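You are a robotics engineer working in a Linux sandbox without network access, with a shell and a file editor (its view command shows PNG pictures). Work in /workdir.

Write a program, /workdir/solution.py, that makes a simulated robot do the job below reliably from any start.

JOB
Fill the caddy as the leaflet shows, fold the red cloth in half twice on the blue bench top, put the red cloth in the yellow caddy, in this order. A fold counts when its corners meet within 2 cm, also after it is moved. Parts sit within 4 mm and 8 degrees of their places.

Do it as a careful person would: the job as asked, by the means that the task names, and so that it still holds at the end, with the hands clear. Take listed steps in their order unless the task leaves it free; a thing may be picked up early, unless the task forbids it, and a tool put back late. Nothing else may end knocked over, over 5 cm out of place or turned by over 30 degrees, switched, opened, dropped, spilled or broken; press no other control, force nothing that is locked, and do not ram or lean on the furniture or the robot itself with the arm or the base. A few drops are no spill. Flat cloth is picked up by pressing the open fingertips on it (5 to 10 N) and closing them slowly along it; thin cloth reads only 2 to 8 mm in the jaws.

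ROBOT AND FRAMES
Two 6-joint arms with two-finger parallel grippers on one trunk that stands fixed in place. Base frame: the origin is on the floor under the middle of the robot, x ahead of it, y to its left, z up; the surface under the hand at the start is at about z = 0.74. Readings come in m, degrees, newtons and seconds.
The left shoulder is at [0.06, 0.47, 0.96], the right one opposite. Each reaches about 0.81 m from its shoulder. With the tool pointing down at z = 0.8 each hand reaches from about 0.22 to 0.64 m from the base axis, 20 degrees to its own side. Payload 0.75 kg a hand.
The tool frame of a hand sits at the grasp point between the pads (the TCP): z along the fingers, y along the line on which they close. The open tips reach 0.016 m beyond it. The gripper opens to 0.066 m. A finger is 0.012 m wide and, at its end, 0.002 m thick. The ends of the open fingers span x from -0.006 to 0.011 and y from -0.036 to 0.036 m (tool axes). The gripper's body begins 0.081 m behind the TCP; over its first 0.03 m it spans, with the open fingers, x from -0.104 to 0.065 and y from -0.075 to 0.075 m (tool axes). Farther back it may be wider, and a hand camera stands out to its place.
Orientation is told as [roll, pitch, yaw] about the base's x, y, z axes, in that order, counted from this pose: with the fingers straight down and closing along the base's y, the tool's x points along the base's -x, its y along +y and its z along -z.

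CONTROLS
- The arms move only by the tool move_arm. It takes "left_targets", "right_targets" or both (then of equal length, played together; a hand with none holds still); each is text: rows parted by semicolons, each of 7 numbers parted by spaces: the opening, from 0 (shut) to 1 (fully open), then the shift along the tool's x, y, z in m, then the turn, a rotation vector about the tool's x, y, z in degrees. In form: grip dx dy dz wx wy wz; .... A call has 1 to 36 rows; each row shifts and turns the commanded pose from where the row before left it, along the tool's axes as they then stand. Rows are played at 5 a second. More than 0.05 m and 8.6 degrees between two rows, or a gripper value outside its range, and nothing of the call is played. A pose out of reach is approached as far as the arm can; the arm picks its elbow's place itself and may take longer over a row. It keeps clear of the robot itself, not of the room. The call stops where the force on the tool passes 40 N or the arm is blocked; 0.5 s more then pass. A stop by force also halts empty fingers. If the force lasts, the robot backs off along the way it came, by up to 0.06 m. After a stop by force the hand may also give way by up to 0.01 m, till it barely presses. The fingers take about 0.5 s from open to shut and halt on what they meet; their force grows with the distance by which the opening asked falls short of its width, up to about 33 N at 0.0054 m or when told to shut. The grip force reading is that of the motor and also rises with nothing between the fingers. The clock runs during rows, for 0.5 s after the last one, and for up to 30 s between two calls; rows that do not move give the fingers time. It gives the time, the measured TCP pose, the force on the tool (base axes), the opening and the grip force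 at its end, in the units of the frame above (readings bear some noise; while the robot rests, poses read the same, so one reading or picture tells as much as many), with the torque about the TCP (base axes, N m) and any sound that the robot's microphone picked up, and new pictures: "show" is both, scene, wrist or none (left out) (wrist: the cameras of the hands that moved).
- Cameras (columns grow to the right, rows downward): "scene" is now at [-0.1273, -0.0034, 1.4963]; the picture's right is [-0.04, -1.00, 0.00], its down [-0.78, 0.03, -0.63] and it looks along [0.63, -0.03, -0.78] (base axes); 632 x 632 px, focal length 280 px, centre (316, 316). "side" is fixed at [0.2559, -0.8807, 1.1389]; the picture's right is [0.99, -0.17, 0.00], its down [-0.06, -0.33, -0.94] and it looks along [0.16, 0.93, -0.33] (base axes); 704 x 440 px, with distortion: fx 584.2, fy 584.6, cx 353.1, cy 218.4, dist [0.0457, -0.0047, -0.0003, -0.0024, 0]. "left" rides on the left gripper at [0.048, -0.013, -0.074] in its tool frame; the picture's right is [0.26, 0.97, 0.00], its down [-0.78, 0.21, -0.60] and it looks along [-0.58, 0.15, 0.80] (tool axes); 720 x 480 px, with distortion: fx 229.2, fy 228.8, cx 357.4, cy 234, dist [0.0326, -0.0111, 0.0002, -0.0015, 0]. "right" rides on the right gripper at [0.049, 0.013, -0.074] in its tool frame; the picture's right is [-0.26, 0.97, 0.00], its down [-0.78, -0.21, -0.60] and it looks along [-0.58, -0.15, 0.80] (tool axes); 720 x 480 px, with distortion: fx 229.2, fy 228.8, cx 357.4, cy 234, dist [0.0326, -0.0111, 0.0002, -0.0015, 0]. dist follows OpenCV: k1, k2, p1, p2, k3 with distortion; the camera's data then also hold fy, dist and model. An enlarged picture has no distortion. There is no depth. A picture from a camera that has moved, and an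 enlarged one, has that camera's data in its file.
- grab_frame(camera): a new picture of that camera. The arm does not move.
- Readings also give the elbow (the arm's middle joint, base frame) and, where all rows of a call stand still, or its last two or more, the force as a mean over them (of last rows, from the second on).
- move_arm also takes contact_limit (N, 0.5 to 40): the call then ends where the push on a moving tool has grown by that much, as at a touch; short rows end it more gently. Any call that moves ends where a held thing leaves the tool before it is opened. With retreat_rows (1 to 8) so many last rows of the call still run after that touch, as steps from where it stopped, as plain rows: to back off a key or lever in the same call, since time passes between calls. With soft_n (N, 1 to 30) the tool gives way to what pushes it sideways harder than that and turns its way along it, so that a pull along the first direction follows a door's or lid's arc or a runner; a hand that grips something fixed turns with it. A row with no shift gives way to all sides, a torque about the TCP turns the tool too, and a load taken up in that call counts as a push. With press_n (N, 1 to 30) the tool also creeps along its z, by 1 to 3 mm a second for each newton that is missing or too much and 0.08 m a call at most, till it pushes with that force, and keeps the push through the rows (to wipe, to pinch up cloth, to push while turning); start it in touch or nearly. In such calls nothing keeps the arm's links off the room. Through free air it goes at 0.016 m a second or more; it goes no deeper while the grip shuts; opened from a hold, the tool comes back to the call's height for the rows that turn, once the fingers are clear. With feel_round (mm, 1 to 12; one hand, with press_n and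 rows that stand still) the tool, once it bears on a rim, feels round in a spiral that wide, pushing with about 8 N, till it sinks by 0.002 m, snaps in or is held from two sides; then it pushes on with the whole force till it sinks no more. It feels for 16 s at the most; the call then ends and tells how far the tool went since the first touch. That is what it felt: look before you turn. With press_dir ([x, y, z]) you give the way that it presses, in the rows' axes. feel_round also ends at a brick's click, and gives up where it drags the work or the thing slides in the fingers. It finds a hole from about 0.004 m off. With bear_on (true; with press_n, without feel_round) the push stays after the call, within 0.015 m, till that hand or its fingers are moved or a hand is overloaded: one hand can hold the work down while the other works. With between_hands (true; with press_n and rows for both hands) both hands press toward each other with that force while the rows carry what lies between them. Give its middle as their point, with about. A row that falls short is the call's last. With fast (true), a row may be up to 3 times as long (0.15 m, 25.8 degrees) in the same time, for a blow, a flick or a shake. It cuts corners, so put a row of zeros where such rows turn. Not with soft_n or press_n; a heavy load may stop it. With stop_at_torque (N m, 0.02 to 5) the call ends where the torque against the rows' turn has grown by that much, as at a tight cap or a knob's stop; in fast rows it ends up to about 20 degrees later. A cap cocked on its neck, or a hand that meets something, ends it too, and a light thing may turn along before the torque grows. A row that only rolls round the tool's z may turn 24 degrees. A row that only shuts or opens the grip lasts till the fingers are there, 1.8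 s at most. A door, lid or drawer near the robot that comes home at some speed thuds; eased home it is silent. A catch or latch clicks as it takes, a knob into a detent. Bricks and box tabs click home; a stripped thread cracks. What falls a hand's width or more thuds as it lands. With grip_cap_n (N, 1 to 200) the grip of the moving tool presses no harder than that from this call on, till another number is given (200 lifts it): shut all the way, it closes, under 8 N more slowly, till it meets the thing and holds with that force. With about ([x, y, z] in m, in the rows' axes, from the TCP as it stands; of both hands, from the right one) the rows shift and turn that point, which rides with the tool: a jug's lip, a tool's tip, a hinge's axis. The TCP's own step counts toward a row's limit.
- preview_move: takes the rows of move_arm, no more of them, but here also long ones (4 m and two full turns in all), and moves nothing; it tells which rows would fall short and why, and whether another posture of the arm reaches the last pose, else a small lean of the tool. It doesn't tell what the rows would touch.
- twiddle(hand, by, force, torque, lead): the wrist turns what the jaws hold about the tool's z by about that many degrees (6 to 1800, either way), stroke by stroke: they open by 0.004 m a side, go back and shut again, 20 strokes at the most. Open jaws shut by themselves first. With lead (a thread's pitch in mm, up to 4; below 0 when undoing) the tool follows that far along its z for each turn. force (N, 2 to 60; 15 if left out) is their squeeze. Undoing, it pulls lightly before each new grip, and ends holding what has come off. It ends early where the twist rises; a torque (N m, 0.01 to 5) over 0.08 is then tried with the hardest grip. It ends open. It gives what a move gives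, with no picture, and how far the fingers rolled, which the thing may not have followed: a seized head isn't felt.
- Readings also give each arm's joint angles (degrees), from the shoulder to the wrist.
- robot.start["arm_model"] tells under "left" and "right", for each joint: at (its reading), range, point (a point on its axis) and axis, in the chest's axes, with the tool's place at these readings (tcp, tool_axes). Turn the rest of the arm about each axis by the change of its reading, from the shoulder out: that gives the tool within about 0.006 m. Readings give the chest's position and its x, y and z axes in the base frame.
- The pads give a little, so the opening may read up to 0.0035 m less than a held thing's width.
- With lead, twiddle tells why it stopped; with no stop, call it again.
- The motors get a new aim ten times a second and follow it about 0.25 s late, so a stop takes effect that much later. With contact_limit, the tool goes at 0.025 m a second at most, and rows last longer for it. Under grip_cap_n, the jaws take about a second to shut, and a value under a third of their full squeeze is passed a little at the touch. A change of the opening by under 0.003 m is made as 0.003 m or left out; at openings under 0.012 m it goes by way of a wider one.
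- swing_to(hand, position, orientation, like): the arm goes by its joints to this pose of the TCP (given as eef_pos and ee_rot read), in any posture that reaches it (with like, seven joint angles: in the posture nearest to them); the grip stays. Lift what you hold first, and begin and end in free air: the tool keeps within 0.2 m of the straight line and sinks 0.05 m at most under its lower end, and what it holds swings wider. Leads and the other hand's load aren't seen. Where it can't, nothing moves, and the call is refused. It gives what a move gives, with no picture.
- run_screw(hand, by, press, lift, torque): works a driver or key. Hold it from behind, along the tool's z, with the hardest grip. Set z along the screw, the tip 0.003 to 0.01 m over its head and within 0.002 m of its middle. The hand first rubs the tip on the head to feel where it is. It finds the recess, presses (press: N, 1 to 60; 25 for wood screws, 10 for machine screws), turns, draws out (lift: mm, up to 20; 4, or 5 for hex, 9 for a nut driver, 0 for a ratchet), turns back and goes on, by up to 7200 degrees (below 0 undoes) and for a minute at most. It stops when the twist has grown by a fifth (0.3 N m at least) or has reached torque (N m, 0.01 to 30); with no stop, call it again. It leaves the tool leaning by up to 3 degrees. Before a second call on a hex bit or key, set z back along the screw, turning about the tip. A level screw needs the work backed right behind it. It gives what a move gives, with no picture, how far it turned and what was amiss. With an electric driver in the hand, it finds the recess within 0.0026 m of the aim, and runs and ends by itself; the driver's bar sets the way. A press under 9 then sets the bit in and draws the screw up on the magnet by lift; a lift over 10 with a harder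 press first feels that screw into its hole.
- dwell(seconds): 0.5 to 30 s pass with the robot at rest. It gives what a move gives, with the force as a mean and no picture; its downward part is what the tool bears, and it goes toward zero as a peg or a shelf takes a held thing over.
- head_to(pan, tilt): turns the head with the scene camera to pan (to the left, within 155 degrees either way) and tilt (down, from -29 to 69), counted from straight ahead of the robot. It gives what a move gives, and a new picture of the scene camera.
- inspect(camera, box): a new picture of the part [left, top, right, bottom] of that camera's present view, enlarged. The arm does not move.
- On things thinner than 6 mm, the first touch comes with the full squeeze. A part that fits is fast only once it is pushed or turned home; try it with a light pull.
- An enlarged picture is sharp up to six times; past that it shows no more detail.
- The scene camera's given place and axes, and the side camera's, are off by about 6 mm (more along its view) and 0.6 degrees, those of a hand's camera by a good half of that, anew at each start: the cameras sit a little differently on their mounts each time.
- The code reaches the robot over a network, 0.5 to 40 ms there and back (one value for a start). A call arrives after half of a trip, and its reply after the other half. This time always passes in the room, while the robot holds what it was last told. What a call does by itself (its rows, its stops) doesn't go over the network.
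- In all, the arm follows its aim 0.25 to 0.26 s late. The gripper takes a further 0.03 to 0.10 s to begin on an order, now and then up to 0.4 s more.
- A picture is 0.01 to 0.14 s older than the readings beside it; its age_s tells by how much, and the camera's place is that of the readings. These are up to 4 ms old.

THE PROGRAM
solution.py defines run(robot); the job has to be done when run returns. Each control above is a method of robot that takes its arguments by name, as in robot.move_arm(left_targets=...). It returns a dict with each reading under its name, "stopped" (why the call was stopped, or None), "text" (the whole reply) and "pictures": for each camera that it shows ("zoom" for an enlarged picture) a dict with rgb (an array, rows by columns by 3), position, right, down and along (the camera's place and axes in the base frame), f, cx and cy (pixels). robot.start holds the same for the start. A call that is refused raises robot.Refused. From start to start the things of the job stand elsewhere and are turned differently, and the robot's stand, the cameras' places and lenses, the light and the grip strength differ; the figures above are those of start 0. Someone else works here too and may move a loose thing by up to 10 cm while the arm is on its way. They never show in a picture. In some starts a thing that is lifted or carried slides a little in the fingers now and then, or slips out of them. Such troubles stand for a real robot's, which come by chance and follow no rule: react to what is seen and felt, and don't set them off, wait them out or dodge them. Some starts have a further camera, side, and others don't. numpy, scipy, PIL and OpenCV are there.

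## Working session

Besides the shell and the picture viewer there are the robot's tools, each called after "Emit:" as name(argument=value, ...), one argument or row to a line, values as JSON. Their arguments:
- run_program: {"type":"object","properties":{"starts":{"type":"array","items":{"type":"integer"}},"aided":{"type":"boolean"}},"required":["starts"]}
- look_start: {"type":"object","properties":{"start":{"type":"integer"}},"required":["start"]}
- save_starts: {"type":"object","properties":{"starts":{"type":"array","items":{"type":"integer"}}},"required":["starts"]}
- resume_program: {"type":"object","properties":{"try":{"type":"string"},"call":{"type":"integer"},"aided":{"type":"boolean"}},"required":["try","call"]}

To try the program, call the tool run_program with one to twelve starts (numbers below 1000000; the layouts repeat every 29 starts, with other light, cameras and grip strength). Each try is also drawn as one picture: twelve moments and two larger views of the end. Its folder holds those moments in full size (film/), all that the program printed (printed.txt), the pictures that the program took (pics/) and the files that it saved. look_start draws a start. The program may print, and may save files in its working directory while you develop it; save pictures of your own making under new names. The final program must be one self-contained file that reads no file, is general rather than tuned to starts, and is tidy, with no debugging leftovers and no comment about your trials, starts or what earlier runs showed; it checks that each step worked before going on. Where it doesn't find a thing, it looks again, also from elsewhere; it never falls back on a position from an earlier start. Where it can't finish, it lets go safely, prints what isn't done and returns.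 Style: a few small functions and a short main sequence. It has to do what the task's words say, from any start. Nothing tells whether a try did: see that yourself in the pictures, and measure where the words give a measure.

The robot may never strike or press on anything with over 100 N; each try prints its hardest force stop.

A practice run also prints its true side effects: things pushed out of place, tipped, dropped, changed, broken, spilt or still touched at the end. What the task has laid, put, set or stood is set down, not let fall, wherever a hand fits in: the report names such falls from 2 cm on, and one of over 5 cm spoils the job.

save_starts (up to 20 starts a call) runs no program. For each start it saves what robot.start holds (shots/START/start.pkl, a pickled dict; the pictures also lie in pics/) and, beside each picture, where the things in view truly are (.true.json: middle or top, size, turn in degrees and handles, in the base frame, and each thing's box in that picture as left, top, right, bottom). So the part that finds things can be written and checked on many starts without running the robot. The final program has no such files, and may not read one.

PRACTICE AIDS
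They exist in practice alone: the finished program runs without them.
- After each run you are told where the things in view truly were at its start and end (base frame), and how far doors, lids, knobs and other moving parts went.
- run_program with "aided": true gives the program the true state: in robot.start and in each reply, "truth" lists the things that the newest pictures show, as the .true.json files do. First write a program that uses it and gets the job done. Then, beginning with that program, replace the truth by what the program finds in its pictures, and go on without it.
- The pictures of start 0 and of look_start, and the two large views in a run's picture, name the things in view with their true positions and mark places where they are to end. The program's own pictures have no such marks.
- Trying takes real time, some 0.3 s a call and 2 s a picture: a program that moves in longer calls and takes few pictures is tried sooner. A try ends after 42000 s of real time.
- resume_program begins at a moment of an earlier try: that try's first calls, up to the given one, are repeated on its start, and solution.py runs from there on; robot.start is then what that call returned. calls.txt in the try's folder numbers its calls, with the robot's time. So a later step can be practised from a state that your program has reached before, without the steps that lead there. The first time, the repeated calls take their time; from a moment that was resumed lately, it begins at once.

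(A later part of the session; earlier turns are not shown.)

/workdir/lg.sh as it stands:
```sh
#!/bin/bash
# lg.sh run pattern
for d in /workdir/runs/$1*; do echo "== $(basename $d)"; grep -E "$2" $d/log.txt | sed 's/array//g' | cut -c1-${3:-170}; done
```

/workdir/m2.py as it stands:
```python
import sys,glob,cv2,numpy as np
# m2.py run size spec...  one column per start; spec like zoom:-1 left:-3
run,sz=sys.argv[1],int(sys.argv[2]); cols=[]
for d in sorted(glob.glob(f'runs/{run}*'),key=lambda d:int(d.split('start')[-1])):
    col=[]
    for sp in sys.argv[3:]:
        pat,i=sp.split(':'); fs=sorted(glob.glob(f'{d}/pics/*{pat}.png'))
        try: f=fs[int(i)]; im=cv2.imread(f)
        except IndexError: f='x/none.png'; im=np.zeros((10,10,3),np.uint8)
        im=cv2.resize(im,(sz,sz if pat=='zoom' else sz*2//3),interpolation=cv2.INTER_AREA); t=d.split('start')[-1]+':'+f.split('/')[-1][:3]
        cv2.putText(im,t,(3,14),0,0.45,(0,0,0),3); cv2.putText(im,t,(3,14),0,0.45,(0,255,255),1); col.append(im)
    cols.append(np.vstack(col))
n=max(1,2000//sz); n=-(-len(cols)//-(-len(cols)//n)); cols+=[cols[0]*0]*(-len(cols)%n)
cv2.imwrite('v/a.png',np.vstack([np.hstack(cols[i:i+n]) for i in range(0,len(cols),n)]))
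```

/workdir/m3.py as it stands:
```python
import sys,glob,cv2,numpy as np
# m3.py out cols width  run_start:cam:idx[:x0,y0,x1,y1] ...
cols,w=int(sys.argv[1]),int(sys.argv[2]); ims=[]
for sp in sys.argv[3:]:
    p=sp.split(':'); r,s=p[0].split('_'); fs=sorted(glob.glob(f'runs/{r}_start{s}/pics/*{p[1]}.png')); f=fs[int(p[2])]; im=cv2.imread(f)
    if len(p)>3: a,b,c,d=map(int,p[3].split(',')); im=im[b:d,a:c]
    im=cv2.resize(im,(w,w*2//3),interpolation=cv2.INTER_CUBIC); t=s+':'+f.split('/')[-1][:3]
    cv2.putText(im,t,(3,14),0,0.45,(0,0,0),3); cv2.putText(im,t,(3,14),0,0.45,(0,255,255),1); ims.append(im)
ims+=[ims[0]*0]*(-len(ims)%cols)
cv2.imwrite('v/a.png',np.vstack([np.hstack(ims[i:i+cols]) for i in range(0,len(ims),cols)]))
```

Emit:
run_program(
  starts=[12,16,22,19,21,23,28,14],
  aided=true,
)

```text
start 12: the program ran to its end; ended at 111 s after 88 calls; force stops 0; side effects: none; picture: runs/039_start12/film.png
truly, at the start (base frame, m): red capped bottle middle [0.269, -0.446, 0.782], turned -63.0 degrees; green capped bottle middle [0.274, -0.356, 0.782], turned -107.0 degrees; blue capped bottle middle [0.263, -0.554, 0.782], turned -49.0 degrees; purple capped bottle middle [0.42, -0.227, 0.782], turned 9.0 degrees; small spirit bottle middle [0.35, -0.222, 0.785], turned 122.0 degrees; thermometer case middle [0.643, -0.229, 0.807], turned -94.0 degrees; black labelling marker middle [0.646, -0.181, 0.807], turned -94.0 degrees; red cloth middle [0.415, 0.072, 0.741], its own corners [[0.259, 0.269, 0.741], [0.263, -0.113, 0.742], [0.562, -0.119, 0.741], [0.558, 0.263, 0.741]], 100% lying open; blue bench top top [0.56, -0.095, 0.74], turned -90.0 degrees; yellow caddy top [0.467, -0.477, 0.745], turned 75.0 degrees;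 yellow caddy middle [0.474, -0.45, 0.757], turned 75.0 degrees; leaflet middle [0.682, 0.089, 0.873], turned -89.0 degrees; pen stand middle [0.645, -0.205, 0.755], turned -94.0 degrees
truly, at the end (base frame, m): red capped bottle middle [0.269, -0.446, 0.782], turned -63.0 degrees; green capped bottle middle [0.274, -0.356, 0.782], turned -107.0 degrees; blue capped bottle middle [0.263, -0.554, 0.782], turned -49.0 degrees; purple capped bottle middle [0.42, -0.227, 0.782], turned 9.0 degrees; small spirit bottle middle [0.35, -0.222, 0.785], turned 122.0 degrees; thermometer case middle [0.643, -0.229, 0.807], turned -94.0 degrees; black labelling marker middle [0.646, -0.181, 0.807], turned -94.0 degrees; red cloth middle [0.357, 0.237, 0.746], its own corners [[0.381, 0.327, 0.743], [0.384, 0.338, 0.741], [0.45, 0.314, 0.741], [0.409, 0.328, 0.741]], 30% lying open; blue bench top top [0.56, -0.095, 0.74], turned -90.0 degrees; yellow caddy top [0.467, -0.477, 0.745], turned 75.0 degrees; yellow caddy middle [0.474, -0.45, 0.757], turned 75.0 degrees

start 16: the program ran to its end; ended at 95 s after 70 calls; force stops 0; side effects: tap cloth is still touched; picture: runs/039_start16/film.png
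truly, at the start (base frame, m): red capped bottle middle [0.245, -0.377, 0.782], turned -179.0 degrees; green capped bottle middle [0.29, -0.186, 0.782], turned -55.0 degrees; blue capped bottle middle [0.268, -0.467, 0.782], turned 67.0 degrees; purple capped bottle middle [0.285, -0.256, 0.782], turned -70.0 degrees; small spirit bottle middle [0.296, -0.33, 0.785], turned 51.0 degrees; thermometer case middle [0.594, -0.124, 0.807], turned -88.0 degrees; black labelling marker middle [0.593, -0.076, 0.807], turned -88.0 degrees; red cloth middle [0.383, 0.118, 0.741], its own corners [[0.239, 0.324, 0.741], [0.221, -0.058, 0.742], [0.518, -0.081, 0.741], [0.537, 0.3, 0.741]], 100% lying open; blue bench top top [0.56, 0.005, 0.74], turned -90.0 degrees; yellow caddy top [0.521, -0.32, 0.745], turned -121.0 degrees; yellow caddy middle [0.507, -0.344, 0.757], turned -121.0 degrees; pen stand middle [0.593, -0.1, 0.755], turned -88.0 degrees; leaflet middle [0.765, 0.106, 0.873], turned -94.0 degrees
truly, at the end (base frame, m): red capped bottle middle [0.245, -0.377, 0.782], turned -179.0 degrees; green capped bottle middle [0.29, -0.186, 0.782], turned -55.0 degrees; blue capped bottle middle [0.268, -0.467, 0.782], turned 67.0 degrees; purple capped bottle middle [0.285, -0.256, 0.782], turned -70.0 degrees; small spirit bottle middle [0.296, -0.33, 0.785], turned 51.0 degrees; thermometer case middle [0.594, -0.124, 0.807], turned -88.0 degrees; black labelling marker middle [0.593, -0.076, 0.807], turned -88.0 degrees; red cloth middle [0.394, 0.185, 0.743], its own corners [[0.425, 0.38, 0.741], [0.467, 0.016, 0.741], [0.468, -0.002, 0.741], [0.457, 0.372, 0.741]], 54% lying open; blue bench top top [0.56, 0.005, 0.74], turned -90.0 degrees; yellow caddy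 top [0.521, -0.32, 0.745], turned -121.0 degrees; leaflet middle [0.765, 0.106, 0.873], turned -94.0 degrees

start 22: the program ran to its end; ended at 112 s after 80 calls; force stops 0; side effects: none; picture: runs/039_start22/film.png
truly, at the start (base frame, m): red capped bottle middle [0.297, -0.306, 0.782], turned -107.0 degrees; green capped bottle middle [0.274, -0.135, 0.782], turned -90.0 degrees; blue capped bottle middle [0.319, -0.209, 0.782], turned -173.0 degrees; purple capped bottle middle [0.34, -0.522, 0.782], turned 178.0 degrees; small spirit bottle middle [0.29, -0.4, 0.785], turned 161.0 degrees; thermometer case middle [0.663, -0.127, 0.807], turned -81.0 degrees; black labelling marker middle [0.655, -0.08, 0.807], turned -81.0 degrees; red cloth middle [0.388, 0.114, 0.741], its own corners [[0.209, 0.29, 0.741], [0.261, -0.089, 0.742], [0.558, -0.057, 0.741], [0.506, 0.321, 0.741]], 100% lying open; blue bench top top [0.56, 0.005, 0.74], turned -90.0 degrees; yellow caddy top [0.554, -0.321, 0.745], turned 172.0 degrees; yellow caddy middle [0.526, -0.317, 0.757], turned 172.0 degrees; pen stand middle [0.659, -0.104, 0.755], turned -81.0 degrees; leaflet middle [0.727, 0.201, 0.873], turned -99.0 degrees
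truly, at the end (base frame, m): red capped bottle middle [0.297, -0.306, 0.782], turned -107.0 degrees; green capped bottle middle [0.274, -0.135, 0.782], turned -90.0 degrees; blue capped bottle middle [0.319, -0.209, 0.782], turned -173.0 degrees; purple capped bottle middle [0.34, -0.522, 0.782], turned 178.0 degrees; small spirit bottle middle [0.29, -0.4, 0.785], turned 161.0 degrees; thermometer case middle [0.663, -0.127, 0.807], turned -81.0 degrees; black labelling marker middle [0.655, -0.08, 0.807], turned -81.0 degrees; red cloth middle [0.399, 0.265, 0.753], its own corners [[0.442, 0.355, 0.741], [0.375, 0.373, 0.743], [0.499, 0.334, 0.741], [0.432, 0.365, 0.741]], 29% lying open; blue bench top top [0.56, 0.005, 0.74], turned -90.0 degrees; yellow caddy top [0.554, -0.321, 0.745], turned 172.0 degrees

start 19: the program ran to its end; ended at 113 s after 82 calls; force stops 0; side effects: none; picture: runs/039_start19/film.png
truly, at the start (base frame, m): red capped bottle middle [0.289, -0.35, 0.782], turned 92.0 degrees; green capped bottle middle [0.371, -0.133, 0.782], turned 115.0 degrees; blue capped bottle middle [0.24, -0.276, 0.782], turned -91.0 degrees; purple capped bottle middle [0.265, -0.432, 0.782], turned -9.0 degrees; small spirit bottle middle [0.232, -0.227, 0.785], turned -100.0 degrees; thermometer case middle [0.604, -0.099, 0.807], turned -100.0 degrees; black labelling marker middle [0.612, -0.052, 0.807], turned -100.0 degrees; red cloth middle [0.418, 0.088, 0.741], its own corners [[0.254, 0.279, 0.741], [0.274, -0.103, 0.742], [0.573, -0.097, 0.741], [0.553, 0.285, 0.741]], 100% lying open; blue bench top top [0.56, 0.005, 0.74], turned -90.0 degrees; yellow caddy top [0.509, -0.32, 0.745], turned -172.0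 degrees; yellow caddy middle [0.481, -0.324, 0.757], turned -172.0 degrees; pen stand middle [0.608, -0.076, 0.755], turned -100.0 degrees; leaflet middle [0.769, 0.062, 0.873], turned -94.0 degrees
truly, at the end (base frame, m): red capped bottle middle [0.289, -0.35, 0.782], turned 92.0 degrees; green capped bottle middle [0.371, -0.136, 0.782], turned 114.0 degrees; blue capped bottle middle [0.24, -0.276, 0.782], turned -91.0 degrees; purple capped bottle middle [0.265, -0.432, 0.782], turned -9.0 degrees; small spirit bottle middle [0.232, -0.227, 0.785], turned -100.0 degrees; thermometer case middle [0.604, -0.099, 0.807], turned -100.0 degrees; black labelling marker middle [0.612, -0.052, 0.807], turned -100.0 degrees; red cloth middle [0.394, 0.273, 0.754], its own corners [[0.394, 0.339, 0.751], [0.406, 0.324, 0.741], [0.487, 0.33, 0.741], [0.422, 0.341, 0.742]], 22% lying open; blue bench top top [0.56, 0.005, 0.74], turned -90.0 degrees; yellow caddy top [0.509, -0.32, 0.745], turned -172.0 degrees

start 21: the program ran to its end; ended at 121 s after 93 calls; force stops 0; side effects: none; picture: runs/039_start21/film.png
truly, at the start (base frame, m): red capped bottle middle [0.276, -0.443, 0.782], turned 178.0 degrees; green capped bottle middle [0.284, -0.244, 0.782], turned 101.0 degrees; blue capped bottle middle [0.326, -0.587, 0.782], turned 141.0 degrees; purple capped bottle middle [0.334, -0.172, 0.782], turned 89.0 degrees; small spirit bottle middle [0.439, -0.173, 0.785], turned -179.0 degrees; thermometer case middle [0.614, -0.236, 0.807], turned -87.0 degrees; black labelling marker middle [0.612, -0.188, 0.807], turned -87.0 degrees; red cloth middle [0.377, 0.079, 0.741], its own corners [[0.209, 0.266, 0.741], [0.237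, -0.115, 0.742], [0.536, -0.102, 0.741], [0.508, 0.278, 0.741]], 100% lying open; blue bench top top [0.56, -0.045, 0.74], turned -90.0 degrees; yellow caddy top [0.447, -0.434, 0.745], turned 91.0 degrees; yellow caddy middle [0.447, -0.406, 0.757], turned 91.0 degrees; pen stand middle [0.613, -0.212, 0.755], turned -87.0 degrees
truly, at the end (base frame, m): red capped bottle middle [0.276, -0.443, 0.782], turned 178.0 degrees; green capped bottle middle [0.284, -0.244, 0.782], turned 101.0 degrees; blue capped bottle middle [0.326, -0.587, 0.782], turned 141.0 degrees; purple capped bottle middle [0.334, -0.172, 0.782], turned 89.0 degrees; small spirit bottle middle [0.439, -0.173, 0.785], turned -179.0 degrees; thermometer case middle [0.614, -0.236, 0.807], turned -87.0 degrees; black labelling marker middle [0.612, -0.188, 0.807], turned -87.0 degrees; red cloth middle [0.414, 0.041, 0.754], its own corners [[0.324, -0.027, 0.742], [0.41, -0.062, 0.741], [0.36, 0.017, 0.743], [0.472, -0.062, 0.745]], 29% lying open; blue bench top top [0.56, -0.045, 0.74], turned -90.0 degrees; yellow caddy top [0.447, -0.434, 0.745], turned 91.0 degrees; yellow caddy middle [0.447, -0.406, 0.757], turned 91.0 degrees

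start 23: the program ran to its end; ended at 94 s after 74 calls; force stops 0; side effects: caddy spirit is still touched; picture: runs/039_start23/film.png
truly, at the start (base frame, m): red capped bottle middle [0.268, -0.536, 0.782], turned 158.0 degrees; green capped bottle middle [0.476, -0.12, 0.782], turned 154.0 degrees; blue capped bottle middle [0.276, -0.342, 0.782], turned -62.0 degrees; purple capped bottle middle [0.237, -0.421, 0.782], turned -87.0 degrees; small spirit bottle middle [0.385, -0.136, 0.785], turned 146.0 degrees; thermometer case middle [0.615, -0.082, 0.807], turned -71.0 degrees; black labelling marker middle [0.599, -0.037, 0.807], turned -71.0 degrees; red cloth middle [0.385, 0.134, 0.741], its own corners [[0.227, 0.329, 0.741], [0.236, -0.053, 0.742], [0.534, -0.055, 0.741], [0.526, 0.327, 0.741]], 100% lying open; blue bench top top [0.56, 0.005, 0.74], turned -90.0 degrees; yellow caddy top [0.453, -0.36, 0.745], turned 12.0 degrees; pen stand middle [0.607, -0.06, 0.755], turned -71.0 degrees; yellow caddy middle [0.48, -0.354, 0.757], turned 12.0 degrees; leaflet middle [0.773, 0.085, 0.873], turned -90.0 degrees
truly, at the end (base frame, m): red capped bottle middle [0.268, -0.536, 0.782], turned 158.0 degrees; green capped bottle middle [0.478, -0.128, 0.782], turned 149.0 degrees; blue capped bottle middle [0.276, -0.342, 0.782], turned -62.0 degrees; purple capped bottle middle [0.237, -0.421, 0.782], turned -87.0 degrees; small spirit bottle middle [0.386, -0.126, 0.786], turned 147.0 degrees; thermometer case middle [0.615, -0.082, 0.807], turned -71.0 degrees; black labelling marker middle [0.599, -0.037, 0.807], turned -71.0 degrees; red cloth middle [0.367, 0.1, 0.742], its own corners [[0.302, 0.303, 0.743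], [0.293, -0.079, 0.744], [0.3, -0.089, 0.741], [0.308, 0.289, 0.741]], 53% lying open; blue bench top top [0.56, 0.005, 0.74], turned -90.0 degrees; yellow caddy top [0.453, -0.36, 0.745], turned 12.0 degrees; pen stand middle [0.607, -0.06, 0.755], turned -71.0 degrees; yellow caddy middle [0.48, -0.354, 0.757], turned 12.0 degrees; leaflet middle [0.773, 0.085, 0.873], turned -90.0 degrees

start 28: the program ran to its end; ended at 61 s after 49 calls; force stops 0; side effects: tap cloth is still touched; picture: runs/039_start28/film.png
truly, at the start (base frame, m): red capped bottle middle [0.336, -0.406, 0.782], turned -97.0 degrees; green capped bottle middle [0.446, -0.541, 0.782], turned -136.0 degrees; blue capped bottle middle [0.352, -0.308, 0.782], turned -153.0 degrees; purple capped bottle middle [0.453, -0.121, 0.782], turned -34.0 degrees; small spirit bottle middle [0.337, -0.247, 0.785], turned 89.0 degrees; thermometer case middle [0.589, -0.17, 0.807], turned -99.0 degrees; black labelling marker middle [0.596, -0.122, 0.807], turned -99.0 degrees; red cloth middle [0.419, 0.154, 0.741], its own corners [[0.247, 0.337, 0.741], [0.284, -0.044, 0.742], [0.582, -0.024, 0.741], [0.545, 0.356, 0.741]], 100% lying open; blue bench top top [0.56, 0.005, 0.74], turned -90.0 degrees; yellow caddy top [0.593, -0.339, 0.745], turned -178.0 degrees; pen stand middle [0.593, -0.146, 0.755], turned -99.0 degrees; yellow caddy middle [0.565, -0.34, 0.757], turned -178.0 degrees; leaflet middle [0.758, 0.078, 0.873], turned -88.0 degrees
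truly, at the end (base frame, m): red capped bottle middle [0.336, -0.406, 0.782], turned -97.0 degrees; green capped bottle middle [0.446, -0.541, 0.782], turned -136.0 degrees; blue capped bottle middle [0.352, -0.308, 0.782], turned -153.0 degrees; purple capped bottle middle [0.453, -0.121, 0.782], turned -34.0 degrees; small spirit bottle middle [0.337, -0.247, 0.785], turned 89.0 degrees; thermometer case middle [0.589, -0.17, 0.807], turned -99.0 degrees; black labelling marker middle [0.596, -0.122, 0.807], turned -99.0 degrees; red cloth middle [0.425, 0.157, 0.742], its own corners [[0.28, 0.346, 0.741], [0.302, -0.036, 0.742], [0.561, -0.028, 0.741], [0.549, 0.352, 0.741]], 93% lying open; blue bench top top [0.56, 0.005, 0.74], turned -90.0 degrees; yellow caddy top [0.593, -0.339, 0.745], turned -178.0 degrees; pen stand middle [0.593, -0.146, 0.755], turned -99.0 degrees; leaflet middle [0.758, 0.078, 0.873], turned -88.0 degrees; yellow caddy middle [0.565, -0.34, 0.757], turned -178.0 degrees

start 14: the program ran to its end; ended at 113 s after 87 calls; force stops 0; side effects: none; picture: runs/039_start14/film.png
truly, at the start (base frame, m): red capped bottle middle [0.285, -0.339, 0.782], turned -99.0 degrees; green capped bottle middle [0.22, -0.378, 0.782], turned 176.0 degrees; blue capped bottle middle [0.285, -0.238, 0.782], turned -159.0 degrees; purple capped bottle middle [0.408, -0.484, 0.782], turned 85.0 degrees; small spirit bottle middle [0.252, -0.16, 0.785], turned 67.0 degrees; thermometer case middle [0.606, -0.09, 0.807], turned -92.0 degrees; black labelling marker middle [0.608, -0.042, 0.807], turned -92.0 degrees; red cloth middle [0.387, 0.146, 0.741], its own corners [[0.242, 0.352, 0.741], [0.225, -0.031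, 0.742], [0.523, -0.053, 0.741], [0.54, 0.328, 0.741]], 100% lying open; blue bench top top [0.56, 0.005, 0.74], turned -90.0 degrees; yellow caddy top [0.455, -0.272, 0.745], turned -90.0 degrees; yellow caddy middle [0.455, -0.3, 0.757], turned -90.0 degrees; pen stand middle [0.607, -0.066, 0.755], turned -92.0 degrees
truly, at the end (base frame, m): red capped bottle middle [0.285, -0.339, 0.782], turned -99.0 degrees; green capped bottle middle [0.22, -0.378, 0.782], turned 176.0 degrees; blue capped bottle middle [0.285, -0.238, 0.782], turned -159.0 degrees; purple capped bottle middle [0.408, -0.484, 0.782], turned 85.0 degrees; small spirit bottle middle [0.252, -0.16, 0.785], turned 67.0 degrees; thermometer case middle [0.606, -0.09, 0.807], turned -92.0 degrees; black labelling marker middle [0.608, -0.042, 0.807], turned -92.0 degrees; red cloth middle [0.374, 0.007, 0.756], its own corners [[0.245, -0.008, 0.741], [0.324, -0.076, 0.741], [0.36, -0.065, 0.743], [0.376, -0.115, 0.753]], 25% lying open; blue bench top top [0.56, 0.005, 0.74], turned -90.0 degrees; yellow caddy top [0.455, -0.272, 0.745], turned -90.0 degrees
```

```bash
cd /workdir; ./lg.sh 039 'FOLD1|NIP|gap |Trouble|SPREAD|STOP|^-?1 ' 200; python3 m2.py 039 250 zoom:10 zoom:11 zoom:12 zoom:13 zoom:14 zoom:-1
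```

```text
== 039_start12
-1 {}
press l t 37.2 [0.416 0.241 0.758] [ 0.9 -2.2  0.4 -0.2 -0.3 -0.1] F [4.0, -3.1, 21.9] gap 0.0459 0.0
press r t 49.4 [ 0.423 -0.099  0.757] [ 3.2  0.5  0.2 -0.2 -0.2  0.1] F [-0.1, 1.8, 13.6] gap 0.0459 0.0
NIP l 1 0.0026 24.3 [-0.1 -2.7  1.  -0.2 -0.1 -0.2]
NIP r 1 0.0026 24.8 [ 4.8  2.   1.3  0.3 -0.2 -0.4]
FOLD1 dx 9 1 dy -16 -12 top 0.759 0.52
press l t 85.0 [0.39  0.348 0.758] [ 0.3  0.1 -0.2 -0.4 -0.2 -0.2] F [3.9, -2.5, 22.7] gap 0.0389 0.0
NIP l 1 0.0026 23.6 [-0.6  2.9  0.2 -0.1 -0.2  0.2]
gap 0.0026 rel [[29, 41, 7], [22, 12, -360], [68, -6, -357], [36, 46, -1]]
laid l t 105.3 [0.357 0.315 0.768] [ 1.5 -0.1  0.6 -0.2 -0.2  0.1] F [1.8, -1.9, 4.9] gap 0.0026 24.0
2 rel [[0, 0, 0], [3, 11, -2], [69, -13, -2], [28, 1, -2]] SPREAD 70 open 0.3
== 039_start14
1 {'op': 0.7}
press l t 37.2 [0.398 0.307 0.758] [ 0.5 -0.4  0.4 -0.1 -0.3  0.3] F [4.6, -3.8, 25.9] gap 0.0462 0.2
press r t 42.4 [ 0.385 -0.036  0.757] [ 0.9 -0.5  0.2  0.3 -0.3  0.2] F [5.5, 9.4, 21.5] gap 0.0459 0.1
STOP 45.2 stopped in row 5 (left hand): the held thing left the tool; the commanded pose is now the measured one
STOP 47.2 stopped in row 4 (left hand): the held thing left the tool; the commanded pose is now the measured one
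NIP l 1 0.002 25.9 [ 1.9  1.3  1.6 -0.3 -0.4  0.1]
NIP r 1 0.0023 26.5 [ 3.3  0.2  2.1  0.7 -0.3  0.2]
FOLD1 dx -10 16 dy -27 -9 top 0.759 0.52
press r t 81.9 [ 0.399 -0.026  0.758] [-1.3 -0.1 -0.3 -0.1 -0.3  0.4] F [-2.3, -2.4, 15.5] gap 0.0449 0.0
NIP r 1 0.003 26.2 [-1.8 -1.   1.9  0.1 -0.3  0.1]
gap 0.0026 rel [[-55, -68, -327], [-35, -39, 8], [5, -33, 3], [-34, -41, -366]]
laid r t 106.9 [ 0.401 -0.062  0.77 ] [ 1.2  0.7  2.9  0.2 -0.2  0.1] F [-8.4, -6.7, 4.7] gap 0.003 25.4
2 rel [[0, 0, 0], [79, -68, 0], [115, -56, 2], [132, -106, 12]] SPREAD 170 open 0.25
== 039_start16
-1 {'side': -0.015}
press l t 44.3 [0.39  0.278 0.757] [ 2.9 -0.4  0.3 -0.1 -0.4 -0.1] F [-3.4, -0.3, 15.0] gap 0.0458 0.1
press r t 50.0 [ 0.371 -0.065  0.757] [ 0.5 -2.  -0.1 -0.  -0.   0.1] F [2.6, 5.7, 18.9] gap 0.0462 0.1
STOP 54.2 stopped in row 8 (left hand): the held thing left the tool; the commanded pose is now the measured one
NIP l 1 0.0021 28.3 [ 6.9 -2.3  2.8 -0.3 -0.7  0.1]
NIP r 1 0.0018 28.4 [ 1.3 -0.5  1.9  0.3 -0.1  0.2]
FOLD1 dx 34 1 dy -17 -18 top 0.758 0.57
press l t 89.1 [0.377 0.361 0.758] [ 0.1  0.8 -0.1 -0.3 -0.   0. ] F [-0.2, -3.2, 22.6] gap 0.0392 0.2
NIP l 1 0.0 21.7 [-0.3  4.5 -0.3 -0.1  0.2  0.1]
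    if min(a.reading('finger_gap') for a in H)<.0012: raise Trouble('no cloth')
<run_path>.Trouble: no cloth
== 039_start19
-1 {'op': 0.7}
press l t 37.8 [0.406 0.247 0.757] [-1.7  0.3 -0.3 -0.  -0.2 -0.4] F [8.2, -5.3, 19.3] gap 0.046 0.0
press r t 43.3 [ 0.424 -0.095  0.757] [ 1.6 -0.  -0.  -0.1 -0.2  0. ] F [-5.6, -5.4, 15.1] gap 0.0458 0.0
NIP l 1 0.0026 28.0 [-2.9  0.2  0.2 -0.1  0.   0.2]
NIP r 1 0.0026 28.1 [ 1.8  2.   0.7  0.1 -0.1  0.1]
FOLD1 dx 9 1 dy -17 -10 top 0.759 0.54
press l t 80.5 [0.402 0.357 0.757] [-0.6  0.8 -0.7  0.2 -0.1 -0.1] F [3.4, -1.0, 18.7] gap 0.0455 0.0
STOP 83.1 stopped in row 8 (left hand): the held thing left the tool; the commanded pose is now the measured one
NIP l 1 0.0026 27.8 [-0.6  2.2  1.7 -0.1 -0.2 -0. ]
gap 0.0026 rel [[3, 34, -12], [27, 39, -361], [49, 53, -335], [2, 37, -12]]
laid l t 106.7 [0.385 0.296 0.768] [ 1.1  0.4  0.9 -0.1  0.1  0.2] F [-9.0, 3.1, 4.0] gap 0.0026 27.7
2 rel [[0, 0, 0], [12, -15, -10], [93, -10, -10], [28, 2, -9]] SPREAD 94 open 0.22
== 039_start21
1 {}
press l t 36.9 [0.368 0.241 0.758] [ 0.5 -0.9  0.3 -0.5 -0.2 -0.1] F [8.7, -5.7, 23.5] gap 0.0461 0.0
press r t 48.9 [ 0.392 -0.094  0.757] [ 1.9  3.8 -0.1  0.3 -0.4  0.4] F [2.1, 1.9, 16.1] gap 0.0458 0.1
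STOP 51.1 stopped in row 4 (left hand): the held thing left the tool; the commanded pose is now the measured one
NIP l 1 0.0026 33.2 [-1.  -1.7  0.7 -0.3 -0.2 -0. ]
NIP r 1 0.0026 32.6 [ 2.8  8.1  3.3  0.7 -0.5  0.6]
FOLD1 dx 14 9 dy -11 -5 top 0.759 0.52
press r t 89.0 [ 0.401 -0.043  0.757] [ 1.3  3.7 -0.5  0.2 -0.3  0. ] F [6.0, 8.9, 12.7] gap 0.0397 0.0
STOP 91.4 stopped in row 7 (right hand): the held thing left the tool; the commanded pose is now the measured one
NIP r 1 0.0026 32.9 [ 6.3  5.4 11.9  1.5 -1.1 -0.2]
gap 0.0022 rel [[-2, -49, -341], [-17, -42, -29], [8, -124, -104], [64, -21, -393]]
laid r t 114.5 [ 0.478 -0.033  0.768] [ 0.2 -0.1  0.7  0.4  0.1  0. ] F [15.7, 15.4, -4.1] gap 0.0022 33.1
2 rel [[0, 0, 0], [86, -35, -1], [36, 44, 1], [148, -34, 3]] SPREAD 152 open 0.29
== 039_start22
-1 {'side': 0.015, 'op': 0.7}
press l t 36.8 [0.386 0.278 0.757] [ 6.8 -3.   0.3 -0.2 -0.4  0.1] F [1.7, -1.1, 15.4] gap 0.046 0.1
press r t 42.8 [ 0.419 -0.057  0.757] [-0.7  0.8  0.2  0.2 -0.4  0.2] F [10.1, 10.3, 22.0] gap 0.0459 0.0
NIP l 1 0.0024 29.8 [ 7.1 -4.4  0.9 -0.4 -0.4  0.6]
NIP r 1 0.0025 30.4 [-3.7  3.1  0.5  0.2 -0.3  0.5]
FOLD1 dx -5 3 dy -2 0 top 0.763 0.48
press l t 77.8 [0.399 0.342 0.758] [ 3.1 -1.3 -0.5  0.1 -0.5 -0.7] F [-5.9, 1.4, 15.4] gap 0.046 0.2
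NIP l 1 0.0027 29.9 [ 5.1 -3.6  0.1 -0.4 -0.7 -0.1]
gap 0.0027 rel [[20, 11, 4], [72, 34, -353], [85, 65, -323], [17, 17, 8]]
laid l t 101.8 [0.424 0.334 0.768] [ 0.8 -0.9  0.7  0.  -0.1  0.3] F [2.5, -0.9, 4.3] gap 0.0027 30.3
2 rel [[0, 0, 0], [-67, 18, 2], [57, -21, 0], [-10, 10, 0]] SPREAD 130 open 0.29
== 039_start23
1 {'side': 0.015}
press l t 36.5 [0.395 0.318 0.758] [ 0.1 -0.1  0.4  0.1 -0.  -0.2] F [-2.7, -0.3, 26.2] gap 0.0459 0.0
press r t 47.0 [ 0.399 -0.028  0.757] [-0.6 -0.4  0.3  0.1 -0.5  0.5] F [1.7, 3.3, 18.0] gap 0.0457 0.0
STOP 49.1 stopped in row 3 (left hand): the held thing left the tool; the commanded pose is now the measured one
NIP l 0 0.0026 23.1 [ 2.  -0.4  0.8 -0.1 -0.3 -0. ]
NIP r 0 0.0026 22.7 [-0.6  2.1  4.   0.1 -0.4  0.6]
FOLD1 dx 6 8 dy -14 -9 top 0.758 0.53
press r t 91.2 [ 0.406 -0.064  0.758] [-0.7 -0.8  0.6 -0.4 -0.5  0.8] F [4.6, 4.7, 20.8] gap 0.0399 0.1
NIP r 0 0.0 18.2 [ 0.3  0.6  3.3  0.4 -0.6  0.5]
    if min(a.reading('finger_gap') for a in H)<.0012: raise Trouble('no cloth')
<run_path>.Trouble: no cloth
== 039_start28
1 {'side': -0.015, 'op': 0.7}
press l t 39.1 [0.402 0.304 0.757] [ 3.6 -1.8 -0.2  0.2 -0.3 -0.6] F [0.7, 0.1, 11.0] gap 0.0461 0.5
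press r t 49.0 [ 0.43  -0.031  0.757] [-0.   2.3 -0.1  0.3 -0.6  0.6] F [13.2, 14.8, 15.5] gap 0.0459 0.1
STOP 53.4 stopped in row 8 (left hand): the held thing left the tool; the commanded pose is now the measured one
NIP l 1 0.0 17.5 [ 6.  -4.   2.1 -0.4 -0.7 -0.2]
NIP r 1 0.0026 22.0 [-1.1  4.3  2.7  0.6 -0.4  0.7]
    if min(a.reading('finger_gap') for a in H)<.0012: raise Trouble('no cloth')
<run_path>.Trouble: no cloth
```

View /workdir/v/a.png

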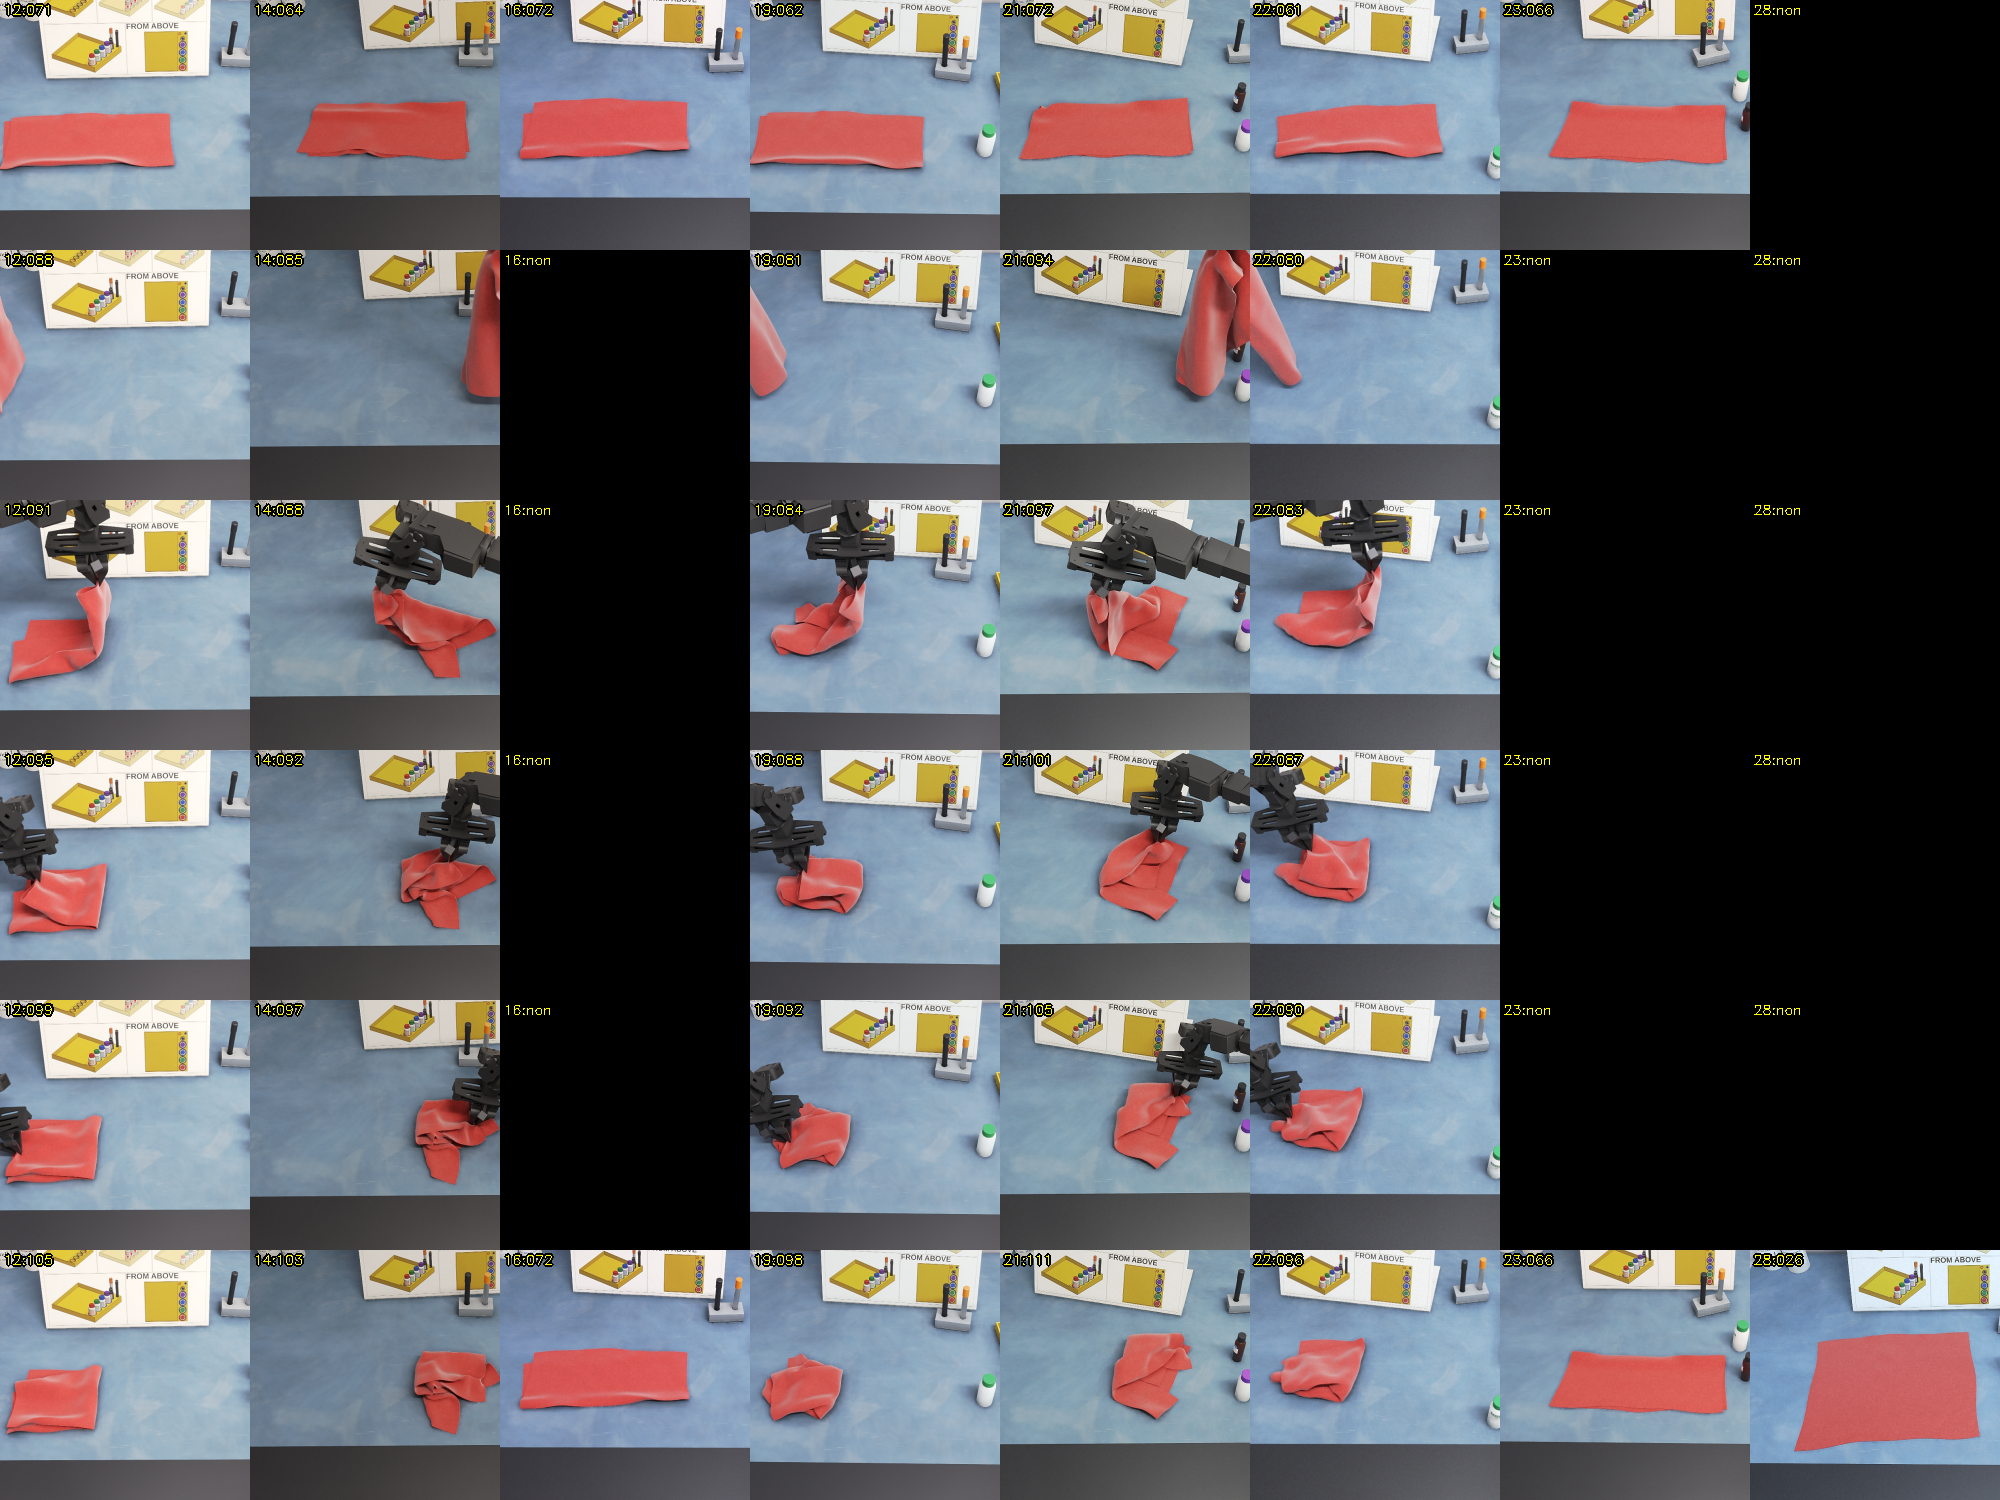

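```bash
cd /workdir; grep -l state.pkl src/*.py; grep -h -A8 'def resume\|def load\|def again' src/*.py | head -30; ls runs/039_start12 runs/039_start12/pics | tr '\n' ' '; python3 m3.py 3 640 039_12:left:-6 039_12:left:-5 039_12:left:-4 039_19:left:-6 039_19:left:-5 039_19:left:-4; for s in 12 19 21 23; do grep -n inspect runs/039_start$s/calls.txt | sed -n 10,11p | cut -c1-100; done
```

```text
src/e13.py
src/x_cloth.py
    def loaded(self, aim, force):
        """The aim with which the soft joints push by a further force."""
        angles = self.solve(aim, self.angles())
        return self.chain(angles + force @ self.chain(angles)[1][:3] / STIFFNESS)[0]

    def press(self, pose, newtons):
        """Bear down on a surface with the fingertips of a pose, learning its height. Gives the aim without the push."""
        for attempt in range(5):
            self.settle(shifted(pose, UP * 0.012), 0.003)
runs/039_start12: calls.txt film film.png log.txt pics printed.txt solution.py state.pkl  runs/039_start12/pics: 000_left.json 000_left.png 000_right.json 000_right.png 000_scene.json 000_scene.png 000_side.json 000_side.png 003_scene.json 003_scene.png 004_zoom.json 004_zoom.png 006_left.json 006_left.png 009_zoom.json 009_zoom.png 011_zoom.json 011_zoom.png 013_zoom.json 013_zoom.png 017_right.json 017_right.png 019_zoom.json 019_zoom.png 021_zoom.json 021_zoom.png 024_zoom.json 024_zoom.png 026_zoom.json 026_zoom.png 029_left.json 029_left.png 033_right.json 033_right.png 060_zoom.json 060_zoom.png 063_zoom.json 063_zoom.png 071_zoom.json 071_zoom.png 074_left.json 074_left.png 084_left.json 084_left.png 088_zoom.json 088_zoom.png 089_left.json 089_left.png 091_zoom.json 091_zoom.png 092_left.json 092_left.png 095_zoom.json 095_zoom.png 096_left.json 096_left.png 099_zoom.json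 099_zoom.png 100_left.json 100_left.png 105_zoom.json 105_zoom.png 53:53 64.0 s inspect
59:59 76.9 s inspect
46:46 59.0 s inspect
52:52 72.2 s inspect
54:54 65.5 s inspect
60:60 78.6 s inspect
50:50 63.5 s inspect
56:56 74.8 s inspect
```

View /workdir/v/a.png

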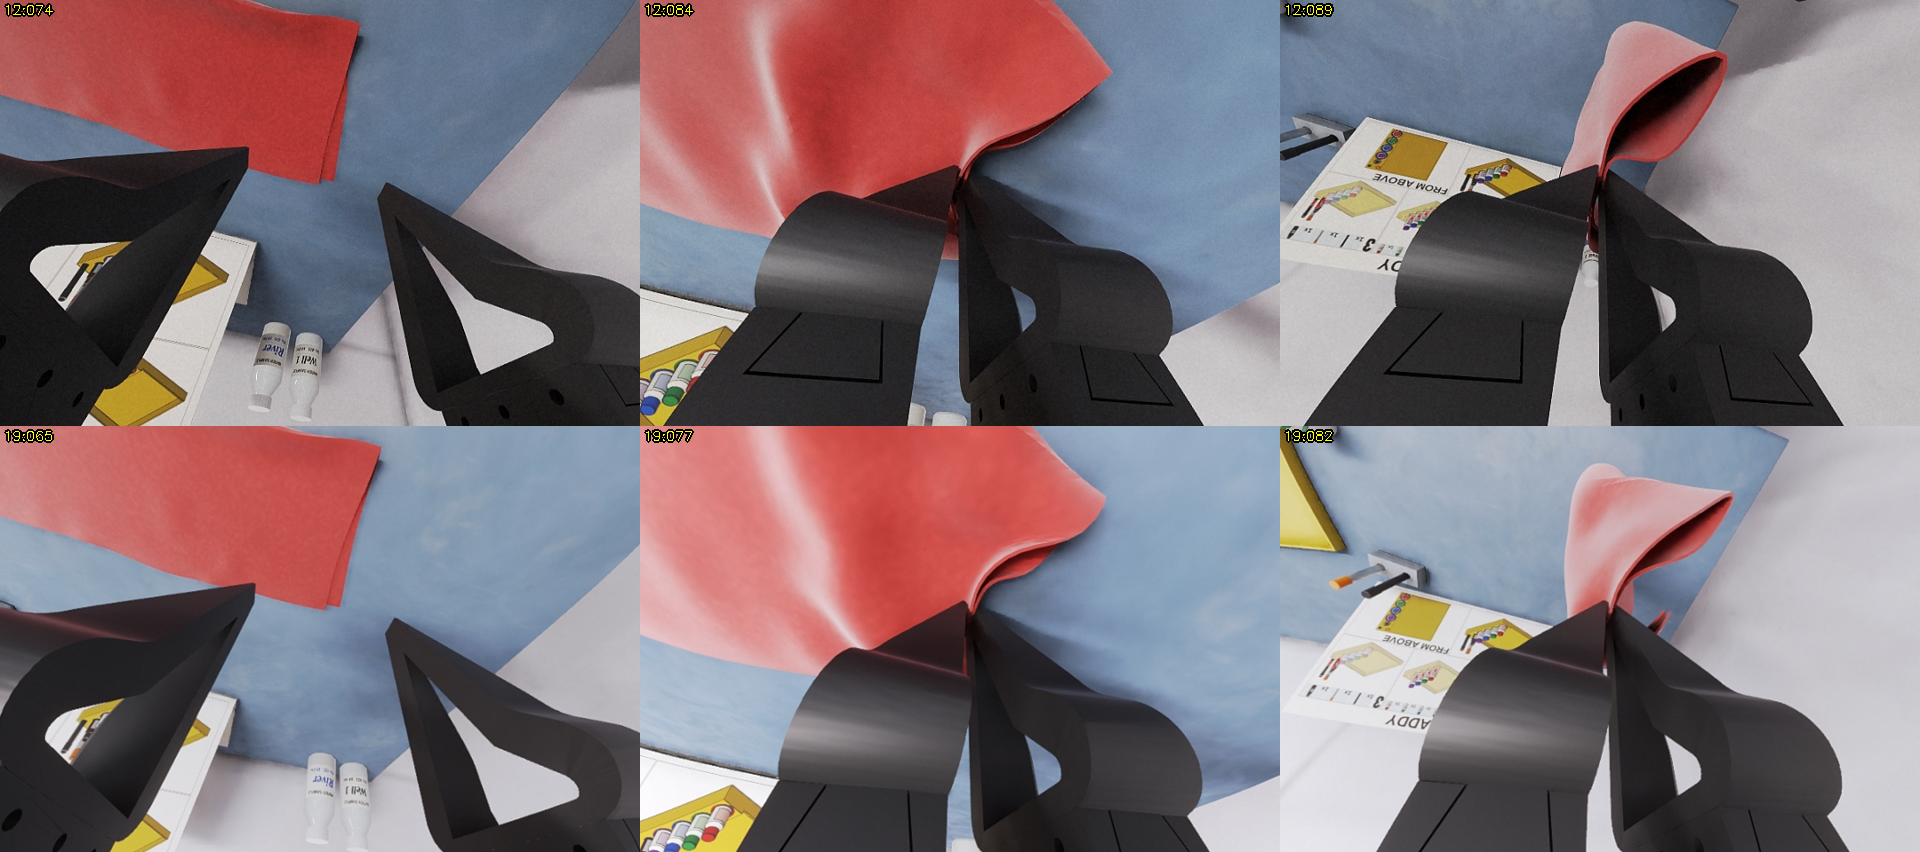

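```bash
cd /workdir; cat src/e13.py | head -30; sed -n 52,62p runs/039_start12/calls.txt | cut -c1-120; grep -A3 -n 'def sail' runs/036_start12/solution.py | head; sed -n '/^def sail/,/^@guarded/p' runs/036_start12/solution.py
```

```text
@guarded
def run(robot):
    cell,k=begin(robot); L,R=cell.arms
    mid,rho,folded,dy,tf,to,side={21:((.38,.08),0,L,0,15,33,-1),12:((.39,.05),-45,R,-40,22,20,-1),6:((.44,.04),-60,R,-20,25,15,-1),7:((.43,.09),-85,R,0,18,15,-1)}[k]
    o=fold1(cell,mid,rad(rho))
    o=fold2(cell,o,rad(rho),folded,dy,tf,to,side=side,shift=-.04)
    pickle.dump(dict(errors=[(a.errors,a.doubt,a.aim,a.leaning) for a in cell.arms],caddy=cell.caddy,G=cell.G,se=cell.scene_error),open('state.pkl','wb'))
52 64.0 s move_arm
53 64.0 s inspect
54 67.8 s move_arm
55 69.4 s move_arm
56 72.0 s move_arm
57 74.0 s swing_to
58 76.8 s swing_to
59 76.9 s inspect
60 78.7 s swing_to
61 79.7 s move_arm
62 79.7 s grab_frame
988:def sail(cell,o,rho,apex=(.075,.075,.106),ylean=0,op=.6,inL=.022,tiltR=40,yawR=45,along_luff=.026,deep=.02,top=.17,drag=.08,tail=.024,rollL=25):
989-    L,R=cell.arms; M,X,Y=strip(o,rho); hx=heading(X)
990-    c=apply(frame(turn(UP*rho)),corners_of(apply(frame(turn(UP*-rho)),o))); c[:,2]=BENCH
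991-    E=edge(o,c[2]-X*inL+Y*.03,-Y); E[2]=BENCH; half=op*.033; g=E+Y*(half-.006)+UP*.001
def sail(cell,o,rho,apex=(.075,.075,.106),ylean=0,op=.6,inL=.022,tiltR=40,yawR=45,along_luff=.026,deep=.02,top=.17,drag=.08,tail=.024,rollL=25):
    L,R=cell.arms; M,X,Y=strip(o,rho); hx=heading(X)
    c=apply(frame(turn(UP*rho)),corners_of(apply(frame(turn(UP*-rho)),o))); c[:,2]=BENCH
    E=edge(o,c[2]-X*inL+Y*.03,-Y); E[2]=BENCH; half=op*.033; g=E+Y*(half-.006)+UP*.001
    t=next(t for t in rad(np.arange(0,45,2)) if L.reaches(tip_pose(g,hx,t)))
    P=tip_pose(g+UP*.008*np.sin(t),hx,t,rad(-1)); hover(L,P,o); nip(cell,{L:P},op,8,Y*half); a=g+Y*half
    hoverR=tip_pose(c[1]+UP*.06-X*.02-Y*.06,hx+rad(yawR),rad(tiltR))
    A=c[1]+X*apex[0]+Y*apex[1]+UP*apex[2]
    def lp(p,s,lean=30): return eased(L,about_tip(tip_pose(p,hx+rad(45)*s,t*(1-s)),np.cross(UP,along(rad(80)))*rad(lean)*s))
    L.move(lp(a+UP*.02,.1),step=.02)
    L.move(lp(a+(A-a)*[.25,.3,.6],.5),lp(A,1),step=.02); cloth(cell,'sail')
    R.swing(shifted(hoverR,UP*.06)); R.jaws(1); sight_cloth(R,o) if 0 else None; R.move(hoverR); R.look(); cloth(cell,'sail2',False)
    k=own(cell)[[1,2]].mean(0); u=unit(tip(L)-k); fwd=along(hx+rad(yawR)); w=unit(fwd-u*(fwd@u)); G=k+u*along_luff+w*deep; print('luff',u,'G',G); G[2]=max(G[2],BENCH+.009)
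    Q=tip_pose(G,hx+rad(yawR),rad(tiltR)); R.jaws(.8); R.move(Q@frame(origin=(0,0,-.04)),Q,step=.015); R.settle(Q); say(R,'at',Q); R.look()
    squeeze(cell,{R:[(R.aim,.5),(R.aim,.25),(R.aim,0),(R.aim,0)]}); say(R,'shut'); R.look(); cloth(cell,'gripped')
    d=norm(tip(L)-tip(R)); print('span',d)
    b=c[1]+X*along_luff+Y*(.15-drag)+UP*top
    def pair(p,rl=0): return eased(L,tip_pose(p+X*.112,hx,0,rad(rl))),eased(R,about_tip(tip_pose(p,hx,0),np.cross(UP,along(rad(-110)))*rad(30)))
    def go(*ps): cell.move({L:[p[0] for p in ps],R:[p[1] for p in ps]},step=.02)
    PL,PR=pair(b,-30); HL,HR=L.hand(),R.hand(); path=[]
    for s in (.15,.4,.7,1):
        l,r=blend(HL@TIP,PL@TIP,s),blend(HR@TIP,PR@TIP,s); v=l[:3,3]-r[:3,3]; l[:3,3]=r[:3,3]+unit(v)*(d+(.112-d)*s); path.append((eased(L,l@inv(TIP)),eased(R,r@inv(TIP))))
    go(*path); o2=see(cell,'top'); R.look(); L.look()
    t4=own(cell); print('corner-tip',((t4[[1,2]]-tip(R))*1e3).round().tolist()); low=t4[[0,3]].mean(0)
    v=t4[[1,2]].mean(0)-tip(R); e=low-X*(v@X)-Y*tail; e[2]=BENCH; D=e-tip(R); D[2]=0
    go(*[pair(e-D*(1-s)+UP*h,-30) for s,h in ((.3,top*.92),(.55,top*.7),(.8,top*.38),(.95,.025),(1,.014))]); PL,PR=pair(e+UP*.014,-30); R.settle(PR); say(R,'down',PR); say(L,'down',PL); cloth(cell,'down'); R.look(); L.look()
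    side=PR[:3,1]*np.sign(PR[:3,1]@Y)
    squeeze(cell,{R:[(shifted(R.aim,side*x*.033),x) for x in (.25,.5,.75)]}); PR=shifted(PR,side*.75*.033); R.look()
    squeeze(cell,{L:[(L.aim,.25),(L.aim,.45)]})
    go((eased(L,shifted(PL,Y*.045+UP*.01)),eased(R,shifted(PR,UP*.025))),(eased(L,shifted(PL,Y*.06+UP*.12)),eased(R,shifted(PR,UP*.11-Y*.05))))
    for arm in cell.arms: arm.park()
    o=see(cell,'2done'); rel(cell,'2'); return o
@guarded
```

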